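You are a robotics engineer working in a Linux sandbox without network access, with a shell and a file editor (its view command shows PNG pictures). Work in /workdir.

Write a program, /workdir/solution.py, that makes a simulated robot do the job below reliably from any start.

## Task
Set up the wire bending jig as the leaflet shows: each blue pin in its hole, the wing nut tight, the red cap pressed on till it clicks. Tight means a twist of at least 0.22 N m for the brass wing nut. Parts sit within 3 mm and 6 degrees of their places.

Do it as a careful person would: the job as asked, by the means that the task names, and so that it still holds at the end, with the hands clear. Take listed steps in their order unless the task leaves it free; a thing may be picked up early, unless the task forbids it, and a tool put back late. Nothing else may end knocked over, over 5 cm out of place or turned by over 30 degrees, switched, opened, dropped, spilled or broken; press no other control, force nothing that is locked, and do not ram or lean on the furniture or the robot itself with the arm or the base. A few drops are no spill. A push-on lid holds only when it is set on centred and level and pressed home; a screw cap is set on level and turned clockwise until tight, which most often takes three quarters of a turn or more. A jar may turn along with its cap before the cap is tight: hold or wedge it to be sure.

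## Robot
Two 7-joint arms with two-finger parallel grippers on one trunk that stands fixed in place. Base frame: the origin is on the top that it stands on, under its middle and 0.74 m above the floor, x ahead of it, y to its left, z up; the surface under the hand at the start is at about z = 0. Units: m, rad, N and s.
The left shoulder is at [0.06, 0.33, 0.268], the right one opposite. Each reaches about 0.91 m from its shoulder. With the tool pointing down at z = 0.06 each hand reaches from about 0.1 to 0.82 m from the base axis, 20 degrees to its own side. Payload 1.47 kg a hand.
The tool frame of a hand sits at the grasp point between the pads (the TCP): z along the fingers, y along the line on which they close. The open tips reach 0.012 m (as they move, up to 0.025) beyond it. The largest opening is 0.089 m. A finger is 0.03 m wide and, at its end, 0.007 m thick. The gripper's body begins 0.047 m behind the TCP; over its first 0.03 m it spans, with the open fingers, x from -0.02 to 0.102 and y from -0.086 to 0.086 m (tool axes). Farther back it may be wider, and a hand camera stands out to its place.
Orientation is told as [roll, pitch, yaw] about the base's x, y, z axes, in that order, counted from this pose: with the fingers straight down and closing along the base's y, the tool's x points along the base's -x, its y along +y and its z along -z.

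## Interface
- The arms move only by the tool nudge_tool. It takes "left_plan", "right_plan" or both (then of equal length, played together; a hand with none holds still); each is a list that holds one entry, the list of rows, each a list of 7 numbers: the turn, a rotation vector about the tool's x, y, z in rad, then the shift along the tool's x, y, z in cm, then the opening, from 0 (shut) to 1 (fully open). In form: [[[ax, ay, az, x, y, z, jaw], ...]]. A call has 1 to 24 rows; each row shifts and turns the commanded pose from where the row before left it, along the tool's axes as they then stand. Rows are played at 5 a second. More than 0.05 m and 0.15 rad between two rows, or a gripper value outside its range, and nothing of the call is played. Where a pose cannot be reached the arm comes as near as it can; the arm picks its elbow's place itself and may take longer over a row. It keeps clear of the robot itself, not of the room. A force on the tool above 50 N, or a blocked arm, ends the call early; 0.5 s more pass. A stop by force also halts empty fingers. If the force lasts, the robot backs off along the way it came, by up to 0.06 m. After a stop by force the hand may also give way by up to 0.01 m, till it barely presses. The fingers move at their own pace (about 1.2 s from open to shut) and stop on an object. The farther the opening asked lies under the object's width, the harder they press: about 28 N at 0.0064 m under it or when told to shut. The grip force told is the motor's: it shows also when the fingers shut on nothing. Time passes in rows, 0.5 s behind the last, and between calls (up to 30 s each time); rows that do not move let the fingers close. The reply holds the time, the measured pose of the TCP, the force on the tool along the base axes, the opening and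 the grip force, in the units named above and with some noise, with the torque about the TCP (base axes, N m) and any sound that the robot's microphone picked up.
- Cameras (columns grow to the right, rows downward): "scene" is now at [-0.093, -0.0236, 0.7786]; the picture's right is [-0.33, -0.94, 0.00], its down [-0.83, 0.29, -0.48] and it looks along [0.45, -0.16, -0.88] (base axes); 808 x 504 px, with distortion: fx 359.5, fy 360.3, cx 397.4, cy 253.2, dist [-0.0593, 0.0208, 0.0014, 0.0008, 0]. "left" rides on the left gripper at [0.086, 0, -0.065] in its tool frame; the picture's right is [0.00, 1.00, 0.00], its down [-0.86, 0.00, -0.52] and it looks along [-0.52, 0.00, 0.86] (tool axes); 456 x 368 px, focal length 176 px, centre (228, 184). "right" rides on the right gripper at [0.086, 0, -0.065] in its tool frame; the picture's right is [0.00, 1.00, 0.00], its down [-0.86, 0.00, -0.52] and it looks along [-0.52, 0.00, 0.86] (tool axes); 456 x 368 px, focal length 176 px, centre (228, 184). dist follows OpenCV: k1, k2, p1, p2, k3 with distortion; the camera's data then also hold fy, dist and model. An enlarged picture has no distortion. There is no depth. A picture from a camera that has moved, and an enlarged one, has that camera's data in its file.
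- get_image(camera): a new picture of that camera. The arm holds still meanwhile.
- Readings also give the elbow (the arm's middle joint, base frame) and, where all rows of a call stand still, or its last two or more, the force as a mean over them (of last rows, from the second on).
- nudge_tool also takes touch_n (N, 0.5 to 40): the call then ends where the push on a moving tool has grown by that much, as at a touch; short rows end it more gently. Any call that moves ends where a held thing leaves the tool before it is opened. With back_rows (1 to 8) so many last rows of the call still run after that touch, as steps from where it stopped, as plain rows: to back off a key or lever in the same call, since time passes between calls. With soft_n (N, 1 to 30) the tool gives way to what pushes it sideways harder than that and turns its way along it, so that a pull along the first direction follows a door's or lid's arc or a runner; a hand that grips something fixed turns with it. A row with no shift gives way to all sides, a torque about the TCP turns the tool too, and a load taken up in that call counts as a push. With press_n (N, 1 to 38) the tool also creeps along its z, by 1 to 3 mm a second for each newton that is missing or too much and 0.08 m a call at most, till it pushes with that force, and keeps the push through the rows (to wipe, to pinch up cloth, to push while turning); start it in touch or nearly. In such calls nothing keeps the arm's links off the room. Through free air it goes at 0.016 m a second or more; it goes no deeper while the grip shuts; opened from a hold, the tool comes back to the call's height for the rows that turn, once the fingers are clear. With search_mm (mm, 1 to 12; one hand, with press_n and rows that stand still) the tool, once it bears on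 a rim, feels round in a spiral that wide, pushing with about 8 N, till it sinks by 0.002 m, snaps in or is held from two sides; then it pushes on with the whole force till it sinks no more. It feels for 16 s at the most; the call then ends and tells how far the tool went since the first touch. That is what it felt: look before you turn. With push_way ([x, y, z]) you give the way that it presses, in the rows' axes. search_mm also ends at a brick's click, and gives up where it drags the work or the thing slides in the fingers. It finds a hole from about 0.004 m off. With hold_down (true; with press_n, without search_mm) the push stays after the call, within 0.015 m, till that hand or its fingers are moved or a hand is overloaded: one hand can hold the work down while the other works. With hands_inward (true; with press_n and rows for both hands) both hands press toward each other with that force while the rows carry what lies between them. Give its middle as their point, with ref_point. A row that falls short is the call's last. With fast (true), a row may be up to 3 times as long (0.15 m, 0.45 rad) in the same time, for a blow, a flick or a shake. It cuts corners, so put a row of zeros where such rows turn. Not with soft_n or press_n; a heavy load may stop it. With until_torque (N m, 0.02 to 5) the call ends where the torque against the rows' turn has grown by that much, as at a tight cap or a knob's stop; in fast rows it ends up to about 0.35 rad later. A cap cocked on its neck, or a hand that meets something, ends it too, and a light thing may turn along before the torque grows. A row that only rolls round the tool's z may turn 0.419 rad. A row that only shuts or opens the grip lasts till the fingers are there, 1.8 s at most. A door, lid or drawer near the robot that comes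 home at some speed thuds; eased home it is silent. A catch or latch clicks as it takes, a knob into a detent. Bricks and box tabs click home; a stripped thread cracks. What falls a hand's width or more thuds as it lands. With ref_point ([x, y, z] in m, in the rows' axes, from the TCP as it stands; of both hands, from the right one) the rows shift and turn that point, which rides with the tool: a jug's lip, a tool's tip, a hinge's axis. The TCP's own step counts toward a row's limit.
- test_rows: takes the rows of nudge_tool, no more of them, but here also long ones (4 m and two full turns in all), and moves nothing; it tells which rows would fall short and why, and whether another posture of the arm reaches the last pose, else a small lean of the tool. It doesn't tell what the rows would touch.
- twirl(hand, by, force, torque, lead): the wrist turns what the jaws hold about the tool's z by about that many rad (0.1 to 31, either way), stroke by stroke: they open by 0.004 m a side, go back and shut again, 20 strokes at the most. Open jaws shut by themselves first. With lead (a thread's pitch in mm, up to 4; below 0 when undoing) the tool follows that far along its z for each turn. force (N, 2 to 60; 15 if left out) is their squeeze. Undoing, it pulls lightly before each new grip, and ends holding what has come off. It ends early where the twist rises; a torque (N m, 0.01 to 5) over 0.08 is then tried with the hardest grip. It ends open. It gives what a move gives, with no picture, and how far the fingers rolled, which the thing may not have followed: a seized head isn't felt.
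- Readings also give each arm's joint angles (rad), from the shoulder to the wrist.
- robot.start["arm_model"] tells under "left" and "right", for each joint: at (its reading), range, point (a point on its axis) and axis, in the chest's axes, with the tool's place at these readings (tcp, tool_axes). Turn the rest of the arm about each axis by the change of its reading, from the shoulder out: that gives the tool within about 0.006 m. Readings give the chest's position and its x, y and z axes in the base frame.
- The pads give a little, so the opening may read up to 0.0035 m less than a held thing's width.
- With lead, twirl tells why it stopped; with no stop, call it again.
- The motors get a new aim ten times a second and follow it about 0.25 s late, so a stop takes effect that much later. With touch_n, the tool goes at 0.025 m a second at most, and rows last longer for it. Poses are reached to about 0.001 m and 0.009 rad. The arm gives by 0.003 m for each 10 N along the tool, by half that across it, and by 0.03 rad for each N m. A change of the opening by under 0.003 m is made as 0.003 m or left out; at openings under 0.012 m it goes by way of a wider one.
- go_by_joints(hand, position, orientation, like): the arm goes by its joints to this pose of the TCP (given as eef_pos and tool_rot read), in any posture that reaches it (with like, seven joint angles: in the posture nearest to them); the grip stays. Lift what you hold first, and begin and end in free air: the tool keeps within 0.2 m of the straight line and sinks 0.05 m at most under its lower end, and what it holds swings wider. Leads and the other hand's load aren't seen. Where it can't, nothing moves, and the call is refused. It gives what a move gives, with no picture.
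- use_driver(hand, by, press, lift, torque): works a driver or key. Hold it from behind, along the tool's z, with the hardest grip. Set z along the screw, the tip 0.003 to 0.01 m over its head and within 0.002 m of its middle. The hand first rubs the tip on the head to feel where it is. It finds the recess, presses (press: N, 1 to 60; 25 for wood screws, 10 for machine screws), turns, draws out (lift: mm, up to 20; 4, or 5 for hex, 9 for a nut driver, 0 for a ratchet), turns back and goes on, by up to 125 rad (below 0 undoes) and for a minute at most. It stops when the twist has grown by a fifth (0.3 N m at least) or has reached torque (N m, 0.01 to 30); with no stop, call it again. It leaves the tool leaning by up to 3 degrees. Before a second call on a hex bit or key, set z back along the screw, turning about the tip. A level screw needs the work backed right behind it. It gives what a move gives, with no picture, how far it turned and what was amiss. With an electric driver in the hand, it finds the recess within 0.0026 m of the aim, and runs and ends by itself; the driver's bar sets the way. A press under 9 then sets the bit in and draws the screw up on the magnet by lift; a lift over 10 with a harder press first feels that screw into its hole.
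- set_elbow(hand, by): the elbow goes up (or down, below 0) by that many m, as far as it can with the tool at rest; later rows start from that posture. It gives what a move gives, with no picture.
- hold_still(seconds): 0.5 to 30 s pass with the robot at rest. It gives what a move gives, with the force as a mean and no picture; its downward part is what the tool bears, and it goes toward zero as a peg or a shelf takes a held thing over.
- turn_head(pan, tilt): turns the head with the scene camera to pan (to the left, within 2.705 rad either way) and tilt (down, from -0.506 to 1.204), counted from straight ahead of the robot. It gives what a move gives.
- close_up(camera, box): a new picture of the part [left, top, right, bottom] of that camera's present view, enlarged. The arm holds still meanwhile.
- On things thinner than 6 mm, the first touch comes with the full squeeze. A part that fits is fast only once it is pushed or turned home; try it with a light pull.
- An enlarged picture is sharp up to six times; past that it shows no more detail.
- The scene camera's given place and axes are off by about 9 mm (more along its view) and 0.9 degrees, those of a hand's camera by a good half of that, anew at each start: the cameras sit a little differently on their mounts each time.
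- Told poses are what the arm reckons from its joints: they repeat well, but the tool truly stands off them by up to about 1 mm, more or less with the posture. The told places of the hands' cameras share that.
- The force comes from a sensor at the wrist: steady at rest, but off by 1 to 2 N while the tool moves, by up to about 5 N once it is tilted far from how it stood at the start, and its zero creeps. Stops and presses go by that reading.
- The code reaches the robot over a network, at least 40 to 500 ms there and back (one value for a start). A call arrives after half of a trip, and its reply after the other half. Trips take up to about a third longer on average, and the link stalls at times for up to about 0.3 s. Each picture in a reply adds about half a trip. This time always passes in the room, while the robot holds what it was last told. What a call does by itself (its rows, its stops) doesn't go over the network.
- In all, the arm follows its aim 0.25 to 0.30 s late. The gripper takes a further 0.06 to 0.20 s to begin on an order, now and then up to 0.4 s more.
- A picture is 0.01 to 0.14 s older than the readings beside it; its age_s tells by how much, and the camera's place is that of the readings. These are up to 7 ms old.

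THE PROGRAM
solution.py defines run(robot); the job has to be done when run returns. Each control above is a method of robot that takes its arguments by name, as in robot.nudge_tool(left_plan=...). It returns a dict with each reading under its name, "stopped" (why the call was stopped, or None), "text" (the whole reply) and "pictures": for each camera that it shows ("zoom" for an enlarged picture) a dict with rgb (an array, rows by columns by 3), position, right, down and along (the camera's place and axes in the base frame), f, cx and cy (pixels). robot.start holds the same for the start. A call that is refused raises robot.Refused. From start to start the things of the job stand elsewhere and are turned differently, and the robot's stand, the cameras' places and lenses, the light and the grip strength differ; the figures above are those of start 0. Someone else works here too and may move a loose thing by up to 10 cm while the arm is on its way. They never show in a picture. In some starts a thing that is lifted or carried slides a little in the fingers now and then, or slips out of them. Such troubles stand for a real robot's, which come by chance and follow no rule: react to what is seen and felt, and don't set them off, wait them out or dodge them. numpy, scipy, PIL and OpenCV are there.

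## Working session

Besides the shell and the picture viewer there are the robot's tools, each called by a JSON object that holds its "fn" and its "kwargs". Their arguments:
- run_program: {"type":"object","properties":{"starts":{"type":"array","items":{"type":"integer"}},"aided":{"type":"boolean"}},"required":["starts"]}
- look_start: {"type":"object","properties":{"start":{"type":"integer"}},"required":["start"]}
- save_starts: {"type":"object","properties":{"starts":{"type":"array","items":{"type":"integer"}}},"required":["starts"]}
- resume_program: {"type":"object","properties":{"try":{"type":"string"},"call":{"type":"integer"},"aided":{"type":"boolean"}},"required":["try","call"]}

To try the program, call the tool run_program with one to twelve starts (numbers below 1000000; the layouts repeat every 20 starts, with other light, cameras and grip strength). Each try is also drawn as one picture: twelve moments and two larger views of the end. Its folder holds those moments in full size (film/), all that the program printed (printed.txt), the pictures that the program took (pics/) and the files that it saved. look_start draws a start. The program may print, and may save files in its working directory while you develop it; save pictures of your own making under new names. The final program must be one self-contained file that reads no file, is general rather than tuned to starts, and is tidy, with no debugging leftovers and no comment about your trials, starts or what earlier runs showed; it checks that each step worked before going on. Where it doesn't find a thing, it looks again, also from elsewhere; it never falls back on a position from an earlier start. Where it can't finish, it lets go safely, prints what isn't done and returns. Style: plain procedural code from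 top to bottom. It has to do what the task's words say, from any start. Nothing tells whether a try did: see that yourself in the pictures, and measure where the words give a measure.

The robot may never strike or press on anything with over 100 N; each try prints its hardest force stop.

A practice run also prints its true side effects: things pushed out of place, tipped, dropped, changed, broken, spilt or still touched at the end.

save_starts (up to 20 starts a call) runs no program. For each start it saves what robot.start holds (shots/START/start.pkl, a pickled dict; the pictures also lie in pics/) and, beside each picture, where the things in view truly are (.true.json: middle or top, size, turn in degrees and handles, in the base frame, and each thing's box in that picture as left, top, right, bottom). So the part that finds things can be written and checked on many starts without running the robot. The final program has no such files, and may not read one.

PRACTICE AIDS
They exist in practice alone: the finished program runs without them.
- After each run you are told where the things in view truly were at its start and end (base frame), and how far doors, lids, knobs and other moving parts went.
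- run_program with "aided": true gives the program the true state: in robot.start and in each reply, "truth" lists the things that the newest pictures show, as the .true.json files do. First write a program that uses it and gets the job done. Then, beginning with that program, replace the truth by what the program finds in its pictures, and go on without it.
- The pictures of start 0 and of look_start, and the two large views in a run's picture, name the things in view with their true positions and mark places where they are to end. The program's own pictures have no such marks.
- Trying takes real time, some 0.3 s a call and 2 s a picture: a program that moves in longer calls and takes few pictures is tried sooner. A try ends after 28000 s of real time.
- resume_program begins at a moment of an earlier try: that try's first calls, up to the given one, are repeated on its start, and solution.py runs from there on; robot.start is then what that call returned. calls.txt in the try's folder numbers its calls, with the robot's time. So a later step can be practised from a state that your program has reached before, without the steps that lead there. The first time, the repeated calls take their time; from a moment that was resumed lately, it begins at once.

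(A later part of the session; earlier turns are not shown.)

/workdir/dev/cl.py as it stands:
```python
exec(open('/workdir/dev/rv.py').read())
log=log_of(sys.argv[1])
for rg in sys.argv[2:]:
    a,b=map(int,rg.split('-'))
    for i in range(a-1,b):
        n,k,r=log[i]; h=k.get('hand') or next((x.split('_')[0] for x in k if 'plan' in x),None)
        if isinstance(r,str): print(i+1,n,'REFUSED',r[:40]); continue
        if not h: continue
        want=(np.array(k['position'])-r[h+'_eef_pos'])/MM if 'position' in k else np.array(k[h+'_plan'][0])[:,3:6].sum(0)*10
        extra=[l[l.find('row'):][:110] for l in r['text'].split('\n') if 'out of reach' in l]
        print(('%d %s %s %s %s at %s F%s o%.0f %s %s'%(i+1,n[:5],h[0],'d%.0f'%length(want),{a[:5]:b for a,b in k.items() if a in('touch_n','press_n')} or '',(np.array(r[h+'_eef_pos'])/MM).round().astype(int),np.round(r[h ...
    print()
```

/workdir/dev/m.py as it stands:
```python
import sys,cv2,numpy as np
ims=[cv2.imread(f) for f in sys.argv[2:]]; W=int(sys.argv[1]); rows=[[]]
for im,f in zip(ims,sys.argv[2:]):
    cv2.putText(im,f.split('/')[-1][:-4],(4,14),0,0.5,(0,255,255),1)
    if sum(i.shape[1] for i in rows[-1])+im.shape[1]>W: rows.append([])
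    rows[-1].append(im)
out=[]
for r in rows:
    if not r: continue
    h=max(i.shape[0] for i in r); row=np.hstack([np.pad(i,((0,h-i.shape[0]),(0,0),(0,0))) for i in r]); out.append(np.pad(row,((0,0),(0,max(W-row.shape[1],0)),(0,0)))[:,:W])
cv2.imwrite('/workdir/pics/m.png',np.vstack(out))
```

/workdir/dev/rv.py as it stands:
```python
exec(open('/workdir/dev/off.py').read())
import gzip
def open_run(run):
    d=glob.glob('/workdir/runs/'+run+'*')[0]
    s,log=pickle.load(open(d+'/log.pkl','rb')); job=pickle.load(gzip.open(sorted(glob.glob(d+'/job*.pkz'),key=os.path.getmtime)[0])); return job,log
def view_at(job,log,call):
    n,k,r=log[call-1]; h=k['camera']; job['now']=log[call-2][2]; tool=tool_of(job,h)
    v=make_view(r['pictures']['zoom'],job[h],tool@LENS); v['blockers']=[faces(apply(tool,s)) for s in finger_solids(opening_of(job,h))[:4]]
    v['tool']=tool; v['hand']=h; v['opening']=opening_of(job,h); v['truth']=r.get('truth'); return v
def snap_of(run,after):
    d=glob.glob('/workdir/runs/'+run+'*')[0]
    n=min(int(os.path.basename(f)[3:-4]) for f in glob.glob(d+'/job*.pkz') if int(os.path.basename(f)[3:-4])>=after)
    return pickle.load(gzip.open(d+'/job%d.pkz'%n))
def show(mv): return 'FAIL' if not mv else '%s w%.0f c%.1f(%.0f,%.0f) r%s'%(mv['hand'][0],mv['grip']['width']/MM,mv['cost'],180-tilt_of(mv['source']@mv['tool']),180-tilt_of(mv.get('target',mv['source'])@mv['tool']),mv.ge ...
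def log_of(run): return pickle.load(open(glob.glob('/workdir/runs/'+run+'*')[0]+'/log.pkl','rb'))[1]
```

```bash
cd /workdir; cat src/s03_pic.py src/s04_search.py
```

```text
# ---------------------------------------------------------------- pictures

def make_view(picture, camera, told):
    """A picture with its camera's pose as told and as corrected; tones are log brightness and two log colour ratios."""
    colours = cv2.GaussianBlur(picture["rgb"].astype(np.float32), (0, 0), 0.8) + 10
    logs = np.log(colours)
    tones = np.dstack([logs.mean(2), logs[..., [0, 2]] - logs[..., 1:2] - camera["balance"]])
    return dict(told=told, camera=told @ camera["mount"], f=picture["f"], centre=np.array([picture["cx"], picture["cy"]]) - 0.5,
                tones=tones.astype(np.float32), colours=colours, blockers=[], heights=None)


def project(view, points):
    local = apply(inverse(view["camera"]), points)
    return view["centre"] + view["f"] * local[..., :2] / np.maximum(local[..., 2:], 1e-3)


def sample(image, pixels):
    pixels = pixels.astype(np.float32)
    return cv2.remap(image, pixels[..., 0], pixels[..., 1], cv2.INTER_LINEAR, borderMode=cv2.BORDER_REPLICATE)


def in_frame(view, pixels, margin=2):
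    rows, columns = view["tones"].shape[:2]
    return ((pixels > margin) & (pixels < np.array([columns, rows]) - 1 - margin)).all(-1)


def unblocked(view, points):
    """Which points neither the fingers nor anything on the map hides in this view."""
    free, toward = np.ones(len(points), bool), view["camera"][:3, 3] - points
    for planes in view["blockers"]:
        enter, leave = ray_spans(planes, points, toward)
        free &= ~((enter < leave) & (leave > 0) & (enter < 1))
    if view["heights"] is not None:
        sights = points[:, None] + unit(toward)[:, None] * np.geomspace(3 * MM, 0.08, 20)[:, None]
        free &= (sights[..., 2] > height_at(view["heights"], sights) - MM).all(1)
    return free


def paint_map(view, paint):
    """How much each pixel looks like that paint, from 0 to 1."""
    if paint not in view:
        view[paint] = paint_of(view["tones"], paint).astype(np.float32)
    return view[paint]


def paint_of(tones, paint):
    light, red, blue = cv2.split(cv2.GaussianBlur(tones, (0, 0), 0.7))
    if paint == "blue":
        return ramp(blue - red, 0.4, 0.7) * ramp(blue, 0.1, 0.25)
    if paint == "green":
        return ramp(-red, 0.2, 0.4) * ramp(-blue, -0.05, 0.05)
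    if paint == "red":
        return ramp(red + 0.8 * blue, 0.25, 0.5) * ramp(red, 0.3, 0.5)
    if paint == "orange":
        return ramp(red, 0.4, 0.55)
    if paint == "yellow":
        return ramp(-blue - 1.3 * red, 0.12, 0.3) * ramp(red, -0.1, 0.0)
    around = np.median(light)
    neutral = ramp(np.hypot(red, blue), 0.3, 0.15)
    return neutral * (ramp(light - around, 0.05, 0.4) if paint == "white" else ramp(around - light, 0.0, 0.6))


# ---------------------------------------------------------------- fitting a shape to pictures

def edge_matches(model, frame, view, reach):
    """For each visible edge sample the best picture edge within reach (m) along its normal."""
    eye = view["camera"][:3, 3]
    index, outline = visible_edges(model, apply(inverse(frame), eye))
    points = apply(frame, model["at"][index])
    pixels = project(view, points)
    tangent = project(view, points + MM * model["along"][index] @ frame[:3, :3].T) - pixels
    scale = view["f"] / max(apply(inverse(view["camera"]), frame[:3, 3])[2], 0.05)
    size = length(tangent) / (scale * MM) * model["length"][index] / MM
    tangent = unit(tangent)
    normal = tangent[:, ::-1] * [1, -1]
    outward = project(view, points + MM * (model["n1"][index] + model["n2"][index]) @ frame[:3, :3].T) - pixels
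    normal *= np.where((normal * outward).sum(1) < 0, -1, 1)[:, None]
    keep = in_frame(view, pixels) & unblocked(view, points)
    if keep.sum() < 4:
        return None
    index, outline, points, pixels, tangent, normal, size = (a[keep] for a in (index, outline, points, pixels, tangent, normal, size))
    step = max(0.5, reach * scale / 10)
    gap = int(np.ceil(1.2 / step))
    count = int(np.ceil(reach * scale / step)) + 1
    offsets = np.arange(-count - gap, count + gap + 1) * step
    line = pixels[:, None] + offsets[None, :, None] * normal[:, None]
    spread = [tangent[:, None] * k * min(2.0, 0.4 * MM * scale) for k in (-1, 0, 1)]
    profile = sum(sample(view["colours"], line + s) for s in spread) @ np.array([[0.33, 1.3, 0], [0.33, -1.3, -1.3], [0.33, 0, 1.3]])
    change = length(profile[:, 2 * gap:] - profile[:, :-2 * gap])
    strength = change / profile[:, gap:-gap, 0]
    if "paint" in model:
        painted = sum(sample(paint_map(view, model["paint"]), line + s) for s in spread) / 3
        within, beyond = painted[:, :-2 * gap], painted[:, 2 * gap:]
        favour = (1 + np.clip(2 * (within - beyond), -0.7, 1.0)) * (1 - 0.5 * np.minimum(within, beyond))
        strength *= np.where((outline & model["painted"][index])[:, None], favour, 1)
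    offsets = offsets[gap:-gap]
    peak = (change[:, 1:-1] >= change[:, :-2]) & (change[:, 1:-1] > change[:, 2:])
    merit = np.where(peak, np.sqrt(strength[:, 1:-1]), 0) * np.exp(-(offsets[1:-1] / (reach * scale)) ** 2)
    rows, best = np.arange(len(merit)), merit.argmax(1) + 1
    before, top, after = change[rows, best - 1], change[rows, best], change[rows, best + 1]
    offset = offsets[best] + step * np.clip(0.5 * (before - after) / np.minimum(before - 2 * top + after, -1e-9), -1, 1)
    clarity = np.where(merit.max(1) > 0, ramp(strength[rows, best], 0.02, 0.12), 0)
    return dict(points=points, normal=normal, pixels=pixels, offset=offset, clarity=clarity, scale=scale,
                outline=outline, bare=~model["painted"][index], weight=size * np.where(outline, 1.0, 0.7))


def refine(model, frame, views, reaches=(3, 2, 1.4, 1, 0.7, 0.5, 0.5), hold=None):
    """Pull a pose onto the picture edges. hold is (pose, tolerances of turn and shift along the base axes)."""
    for reach in reaches:
        slopes, misses, weights = [], [], []
        for view in views:
            match = edge_matches(model, frame, view, reach * MM)
            if match is None:
                continue
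            local = apply(inverse(view["camera"]), match["points"])
            push = np.c_[match["normal"], -(match["normal"] * local[:, :2]).sum(1) / local[:, 2]] * view["f"] / local[:, 2:]
            push = push @ view["camera"][:3, :3].T / match["scale"]
            slopes.append(np.c_[np.cross(match["points"] - frame[:3, 3], push), push])
            misses.append(match["offset"] / match["scale"])
            weights.append(match["weight"] * match["clarity"])
        if not slopes:
            return frame
        slopes, misses, weights = np.vstack(slopes), np.concatenate(misses), np.concatenate(weights)
        noise = 0.35 * reach * MM
        stiffness, pull = np.diag(1 / np.array([0.3] * 3 + [0.01] * 3) ** 2), np.zeros(6)
        if hold is not None:
            firm = np.diag(1 / np.asarray(hold[1]) ** 2)
            stiffness = stiffness + firm
            pull = firm @ np.r_[turn_of(hold[0][:3, :3] @ frame[:3, :3].T), hold[0][:3, 3] - frame[:3, 3]]
        move = np.zeros(6)
        for _ in range(4):
            trust = 0.2 * weights / (1 + ((misses - slopes @ move) / noise) ** 2) / noise ** 2
            move = np.linalg.solve(slopes.T @ (slopes * trust[:, None]) + stiffness, slopes.T @ (trust * misses) + pull)
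        frame = pose(frame[:3, 3] + move[3:], turn(move[:3]) @ frame[:3, :3])
    return frame


def silhouette(view, solids):
    mask = np.zeros(view["tones"].shape[:2], np.uint8)
    for corners in solids:
        cv2.fillConvexPoly(mask, cv2.convexHull(project(view, corners).clip(-9000, 9000).round().astype(np.int32)), 1)
    return mask


def borne_out(model, frame, views):
    """Each view's edge matches, with how well (0 to 1) each bears out the pose and how sharp (m) the view is there."""
    for view in views:
        blur = max(0.35 * MM, 1.3 * length(frame[:3, 3] - view["camera"][:3, 3]) / view["f"])
        match = edge_matches(model, frame, view, 1.5 * blur)
        if match is not None and match["outline"].any():
            yield match, match["clarity"] * np.exp(-(match["offset"] / match["scale"] / blur) ** 2), blur


def agreement(model, frame, views):
    """The lengths (mm) of a shape's edges that the pictures do and don't bear out; inner edges may well be too faint."""
    lengths = np.zeros(2)
    for match, near, blur in borne_out(model, frame, views):
        outline = match["outline"]
        inner = cKDTree(match["pixels"][outline]).query(match["pixels"])[0] / match["scale"] > MM + blur
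        lengths += np.array([near * (outline | inner), (1 - near) * (outline + 0.3 * inner)]) @ match["weight"]
    return lengths


def settle(model, frame, views, tolerances):
    """The best of several fits that start at or near frame and keep to it within tolerances, and the share of its edges borne out."""
    nudges = np.vstack([np.eye(6), -np.eye(6)]) * np.minimum(tolerances, [0.1] * 3 + [1.5 * MM] * 3)
    starts = [frame] + [pose(frame[:3, 3] + nudge[3:], turn(nudge[:3]) @ frame[:3, :3]) for nudge in nudges]
    fits = [refine(model, start, views, (1.4, 1, 0.7, 0.5), (frame, tolerances)) for start in starts]
    fits.append(refine(model, frame, views, hold=(frame, tolerances)))
    lengths = np.array([agreement(model, fit, views) for fit in fits])
    best = (lengths @ [1, -1]).argmax()
    return fits[best], lengths[best, 0] / max(lengths[best].sum(), 30.0)


def top_view(view, image, centre, half):
    """A map of the view spread on the level of centre, 2 mm to the cell (rows run along x), and the cells' places."""
    xs, ys = (centre[i] + np.arange(-half[i], half[i], 2 * MM) for i in (0, 1))
    points = np.dstack([*np.meshgrid(xs, ys, indexing="ij"), np.full((len(xs), len(ys)), centre[2])])
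    pixels = project(view, points)
    return sample(image, pixels) * in_frame(view, pixels), points


def spot_plate(view, centre, half, yaws):
    """The plate's pose where its pattern of dark holes fits best, and how well."""
    light, points = top_view(view, view["tones"][..., 0], centre, half)
    light = cv2.GaussianBlur(light, (0, 0), 1.0)
    around = np.min([np.roll(light, cells, axis) for cells in (-6, 6) for axis in (0, 1)], axis=0)
    dark = cv2.GaussianBlur(ramp(around - light, 0, 0.2), (0, 0), 1.0)
    best = (-1, None)
    for yaw in yaws:
        kernel = np.zeros((141, 141), np.float32)
        cells = np.round(HOLES @ about("z", yaw).T / (2 * MM)).astype(int) + 70
        kernel[cells[:, 0], cells[:, 1]] = 1 / len(HOLES)
        score = cv2.filter2D(dark, -1, kernel, borderType=cv2.BORDER_CONSTANT)
        if score.max() > best[0]:
            best = (score.max(), pose(points[np.unravel_index(score.argmax(), score.shape)], about("z", yaw)))
    return best


def find_holes(view, plate, holes, reach):
    """The numbers of the holes whose rims show within reach (m) of their expected places, and their pixels."""
    step, count = 0.25 * MM, int((HOLE_RADIUS + 2 * MM + reach) / (0.25 * MM))
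    patch = (grid(*[np.arange(-count, count + 1)] * 2, [0]) * step).reshape(2 * count + 1, -1, 3)
    rim = length(patch)
    band = np.exp(-((rim - HOLE_RADIUS) / step) ** 2)
    kernels = [(band * patch[..., i] / np.maximum(rim, step) / band.sum()).astype(np.float32) for i in (0, 1)]
    numbers, pixels = [], []
    for number, place in enumerate(holes):
        border = apply(plate, place + circle(HOLE_RADIUS / MM + 1, 0, count=8))
        if not (in_frame(view, project(view, border)).all() and unblocked(view, border).all()):
            continue
        light = cv2.GaussianBlur(sample(view["tones"][..., 0], project(view, apply(plate, place + patch))), (0, 0), 1.0)
        slopes = np.gradient(light)
        soften = np.hypot(*slopes) + 0.03
        score = sum(cv2.filter2D(s / soften, -1, k) for s, k in zip(slopes, kernels)) * (rim < reach)
        i, j = np.unravel_index(score.argmax(), score.shape)
        if score[i, j] > 0.3 and rim[i, j] < reach - 2 * step:
            top = np.maximum(score[i - 2:i + 3, j - 2:j + 3] - 0.8 * score[i, j], 0)
            middle = (patch[i - 2:i + 3, j - 2:j + 3] * top[..., None]).sum((0, 1)) / top.sum()
            numbers.append(number)
            pixels.append(project(view, apply(plate, place + middle)))
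    return numbers, np.array(pixels).reshape(-1, 2)


def fit_holes(view, plate, holes, pixels):
    def misses(x):
        return (project(view, apply(plate @ pose(x[3:], turn(x[:3])), holes)) - pixels).ravel()
    x = least_squares(misses, np.zeros(6), loss="soft_l1", f_scale=0.3).x
    return plate @ pose(x[3:], turn(x[:3]))


def trial_turns(symmetry):
    """Orientations that cover all the ways in which a part can lie."""
    if symmetry == "flat":
        return np.concatenate([about("z", np.radians(np.arange(0, 360, 2))) @ about("y", pitch) for pitch in (0, -0.1, 0.1)])
    axes = sphere_points(300 if symmetry in ("round", "ends") else 110)
    axes = np.vstack([UP, axes])
    axes = axes[axes[:, 2] > -0.05] if symmetry == "ends" else axes
    spins = {"half": np.arange(0, np.pi, np.pi / 10), "none": np.arange(0, 2 * np.pi, np.pi / 10)}.get(symmetry, [0.0])
    tilts = turn(unit(np.cross(UP, axes)) * np.arccos(axes[:, 2:]))
    return np.concatenate([tilts @ about("z", spin) for spin in spins])


def templates(model):
    """For many lines of sight: edge samples, points inside the painted outline and points just outside it."""
    if "templates" not in model:
        sights, rows = sphere_points(260), []
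        for sight in sights:
            index, outline = visible_edges(model, sight)
            size = model["length"][index] * np.linalg.norm(np.cross(model["along"][index], sight), axis=1) * np.where(outline, 1.0, 0.6)
            edge = index[np.searchsorted(np.cumsum(size), (np.arange(40) + 0.5) / 40 * size.sum())]
            border = np.cumsum(size * (outline & model["painted"][index]) + 1e-9)
            rim = index[np.searchsorted(border, (np.arange(14) + 0.5) / 14 * border[-1])]
            out = unit(np.cross(model["along"][rim], sight))
            out *= np.sign((out * (model["n1"][rim] + model["n2"][rim])).sum(1))[:, None]
            rows.append((model["at"][edge], model["along"][edge], model["at"][rim] - 2.2 * MM * out, model["at"][rim] + 2.2 * MM * out))
        model["templates"] = (cKDTree(sights), *(np.array(column) for column in zip(*rows)))
    return model["templates"]


def evidence(view, paint, centre, count):
    """The view re-aimed at centre, a mm to the pixel: eight maps of edges by direction, then paint and its lack."""
    eye = view["camera"][:3, 3]
    sight = unit(centre - eye)
    right = unit(np.cross(view["camera"][:3, 1], sight))
    axes = np.array([right, np.cross(sight, right), sight])
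    steps = (np.arange(-2 * count, 2 * count + 2) - 0.5) * 0.5 * MM
    pixels = project(view, centre + steps[None, :, None] * axes[0] + steps[:, None, None] * axes[1])
    inside = in_frame(view, pixels).astype(np.float32)
    tones = cv2.GaussianBlur(sample(view["tones"], pixels), (0, 0), 0.8)
    down, across = np.gradient(tones, axis=(0, 1))
    xx, xy, yy = (across * across).sum(2), (across * down).sum(2), (down * down).sum(2)
    heading, strength = 0.5 * np.arctan2(2 * xy, xx - yy), np.sqrt(xx + yy)
    strength = ramp(strength - 0.8 * cv2.GaussianBlur(strength, (0, 0), 3), 0.0, 0.03) * inside
    size, spread = (2 * count + 1,) * 2, cv2.getStructuringElement(cv2.MORPH_ELLIPSE, (5, 5))
    maps = [cv2.GaussianBlur(cv2.dilate((strength * np.cos(heading - k * np.pi / 8) ** 8).astype(np.float32), spread), (0, 0), 1.5) for k in range(8)]
    painted = sample(paint_map(view, paint), pixels) * inside
    maps += [painted, 1 - painted]
    return np.array([cv2.resize(m, size, interpolation=cv2.INTER_AREA) for m in maps]), axes, np.linalg.norm(centre - eye)


def search(model, views, centre, spread, count=10):
    """The few most promising poses of a part within spread (m) of centre."""
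    turns = trial_turns(model["symmetry"])
    tree, edges, tangents, inner, outer = templates(model)
    reach = int(spread / (2 * MM))
    half = int(model["radius"] / MM * 1.3) + 4 * reach + 6
    places = grid(*[np.arange(-reach, reach + 1)] * 3) * 2 * MM
    places = places[length(places) <= spread]
    total = np.zeros((len(turns), len(places)), np.float32)
    for view in views:
        maps, axes, distance = evidence(view, model["paint"], centre, half)
        nearest = tree.query(-axes[2] @ turns)[1]
        local = np.concatenate([edges[nearest], inner[nearest], outer[nearest]], 1) @ (axes @ turns).transpose(0, 2, 1)
        cells = np.round(local[..., :2] * distance / (distance + local[..., 2:]) / MM).astype(int).clip(2 * reach - half, half - 2 * reach) + half - 2 * reach
        flat = tangents[nearest] @ (axes @ turns).transpose(0, 2, 1)
        layer = np.c_[np.round(np.arctan2(flat[..., 0], -flat[..., 1]) * 8 / np.pi).astype(int) % 8,
                      np.full(inner[nearest].shape[:2], 8), np.full(outer[nearest].shape[:2], 9)]
        windows = np.lib.stride_tricks.sliding_window_view(maps, (4 * reach + 1,) * 2, axis=(1, 2))
        response = np.zeros((len(turns), 4 * reach + 1, 4 * reach + 1), np.float32)
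        for k in range(layer.shape[1]):
            response += windows[layer[:, k], cells[:, k, 1], cells[:, k, 0]]
        shifts = np.round(places @ axes[:2].T / MM).astype(int).clip(-2 * reach, 2 * reach) + 2 * reach
        total += response[:, shifts[:, 1], shifts[:, 0]]
    chosen = []
    for number in np.argsort(-total.max(1))[:300]:
        frame = pose(centre + places[total[number].argmax()], turns[number])
        if all(turn_apart(model, frame, other) > 0.45 for other in chosen):
            chosen.append(frame)
            if len(chosen) == count:
                break
    return chosen


def turn_apart(model, a, b):
    """The angle between two poses of a part, its symmetry aside."""
    if model["symmetry"] in ("round", "ends"):
        angle = angle_between(a[:3, 2], b[:3, 2])
        return min(angle, np.pi - angle) if model["symmetry"] == "ends" else angle
    spins = (0, np.pi) if model["symmetry"] == "half" else (0,)
    return min(np.linalg.norm(turn_of(a[:3, :3].T @ b[:3, :3] @ about("z", spin))) for spin in spins)


def likeness(model, frame, views, by_paint):
    """From 0 to 1: how well the pictures bear out a part's edges and, for that share, its paint ending at its outline."""
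    tree, _, _, inner, outer = templates(model)
    contrasts = []
    for view in views:
        nearest = tree.query(unit(apply(inverse(frame), view["camera"][:3, 3])))[1]
        inside, outside = apply(frame, inner[nearest]), apply(frame, outer[nearest])
        seen = in_frame(view, project(view, inside)) & unblocked(view, (inside + outside) / 2)
        painted = sample(paint_map(view, model["paint"]), project(view, np.array([inside, outside])))
        contrasts += list((painted[0] - painted[1])[seen])
    found, missed = agreement(model, frame, views)
    return found / max(found + missed, 45.0) * (1 - by_paint * ramp(np.sum(contrasts) / max(len(contrasts), 6), 0.5, 0.0))


def cap_ends(frame, views):
    """Above 0 if the views show a cap's dark bore at its lower end or none at its upper end, below 0 if the other way round."""
    total = 0.0
    for view in views:
        facing_up = unit(view["camera"][:3, 3] - frame[:3, 3]) @ frame[:3, 2]
        rings = apply(frame, np.array([circle(radius, 7 if facing_up > 0 else -8) for radius in (3, 9)]))
        middle, rim = np.median(sample(view["tones"][..., 0], project(view, rings)), axis=1)
        total -= facing_up * np.clip(rim - middle - 0.15, -0.15, 0.15) / 0.15
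    return total


def way_round(model, frame, views):
    """What tells a part's pose from its twins, weighed like lengths of edges: a cap's bore, or steel pegs, which show only faintly."""
    if model is PARTS["cap"]:
        return 50 * cap_ends(frame, views)
    return sum((1.5 * near - 0.5) * match["bare"] @ match["weight"] for match, near, _ in borne_out(model, frame, views)) if "twins" in model else 0


def landings(model, frame, view, floor):
    """The poses along the line of sight at which a part comes to lie on the floor map."""
    frames = shifted(frame, np.arange(-80, 60)[:, None] * MM * unit(frame[:3, 3] - view["camera"][:3, 3]))
    clear = headroom(floor, frames, model["corners"]) > -0.5 * MM
    return list(frames[:-1][clear[:-1] & ~clear[1:]]) or [frame]


def locate(model, views, centre, spread, floor):
    """The pose of a part near centre that fits the views best, and its likeness. With one view, it is taken to lie on the floor map."""
    def polish(frame, reaches):
        if not alone:
            return refine(model, frame, views, reaches)
        for reach in reaches:
            frame = min(landings(model, frame, views[0], floor), key=lambda other: apart(other, frame))
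            frame = refine(model, frame, views, [reach], hold=(frame, [9, 9, 9, 9, 9, MM]))
        return frame

    def merit(frame):
        found, missed = agreement(model, frame, views)
        if alone:
            return found * (1.08 if abs(frame[2, 2]) > 0.995 else 1) - missed
        return found - missed + way_round(model, frame, views) - 100 * ramp(-headroom(solid, frame, model["corners"]), 3 * MM, 12 * MM)

    alone, solid, frames = len(views) == 1, np.minimum(floor, BOARD_TOP), search(model, views, centre, spread)
    if alone:
        frames = [landing for frame in frames for landing in landings(model, frame, views[0], floor)]
    frames = sorted((polish(frame, (4, 3, 2, 1.4, 1)) for frame in frames), key=merit)
    best = max((polish(frame, (2, 1.4, 1, 0.7, 0.5)) for frame in frames[-3:]), key=merit)
    if not alone:
        best = max([best] + [polish(best @ twin, (3, 2, 1.4, 1, 0.7, 0.5)) for twin in model.get("twins", ())], key=merit)
        best = settle(model, best, views, [1.0] * 3 + [0.02] * 3)[0]
    return best, likeness(model, best, views, 0.6 if alone else 0.35)
```

```bash
cd /workdir; python dev/m.py 1368 runs/033_start74/d046* runs/033_start74/d063* runs/033_start74/d080* runs/033_start74/d094* runs/033_start74/d117* runs/033_start74/d144* runs/033_start74/d169* runs/033_start74/d195* runs/033_start74/d212* runs/033_start74/d341*; python dev/cl.py 033_start74 33-90 | cut -c1-100 | head -60
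```

```text
33 go_by l d1 at [-10 854 224] F[ 0 0 -1] o88 
40 go_by l d0 at [370 564 125] F[ 0 0 -1] o88 
41 nudge l d11 at [370 564 114] F[ 0 0 -1] o88 
44 go_by l d1 at [352 535 109] F[ 0 0 -1] o88 
47 go_by l d1 at [-10 855 224] F[ 0 0 -2] o88 
54 go_by l d1 at [132 659 222] F[ 0 0 -1] o88 
55 go_by l d1 at [152 473 218] F[ 0 0 -1] o88 
58 go_by l d1 at [-26 515 110] F[ 0 0 -1] o88 
61 go_by l d1 at [-77 511 109] F[ 0 0 -1] o88 
64 go_by l d1 at [-10 854 224] F[ 0 0 -1] o88 
71 go_by l d0 at [133 659 222] F[ 0 0 -1] o88 
72 go_by l d1 at [152 473 218] F[ 0 0 -1] o88 
75 go_by l d1 at [221 607 115] F[ 0 0 -1] o88 
78 go_by l d0 at [220 641 110] F[ 0 0 -1] o88 
81 go_by l d1 at [-10 854 224] F[ 0 0 -2] o88 
88 go_by l d1 at [288 589 168] F[ 0 0 -1] o88 
89 go_by l d1 at [227 393 112] F[ 0 0 -1] o88 
```

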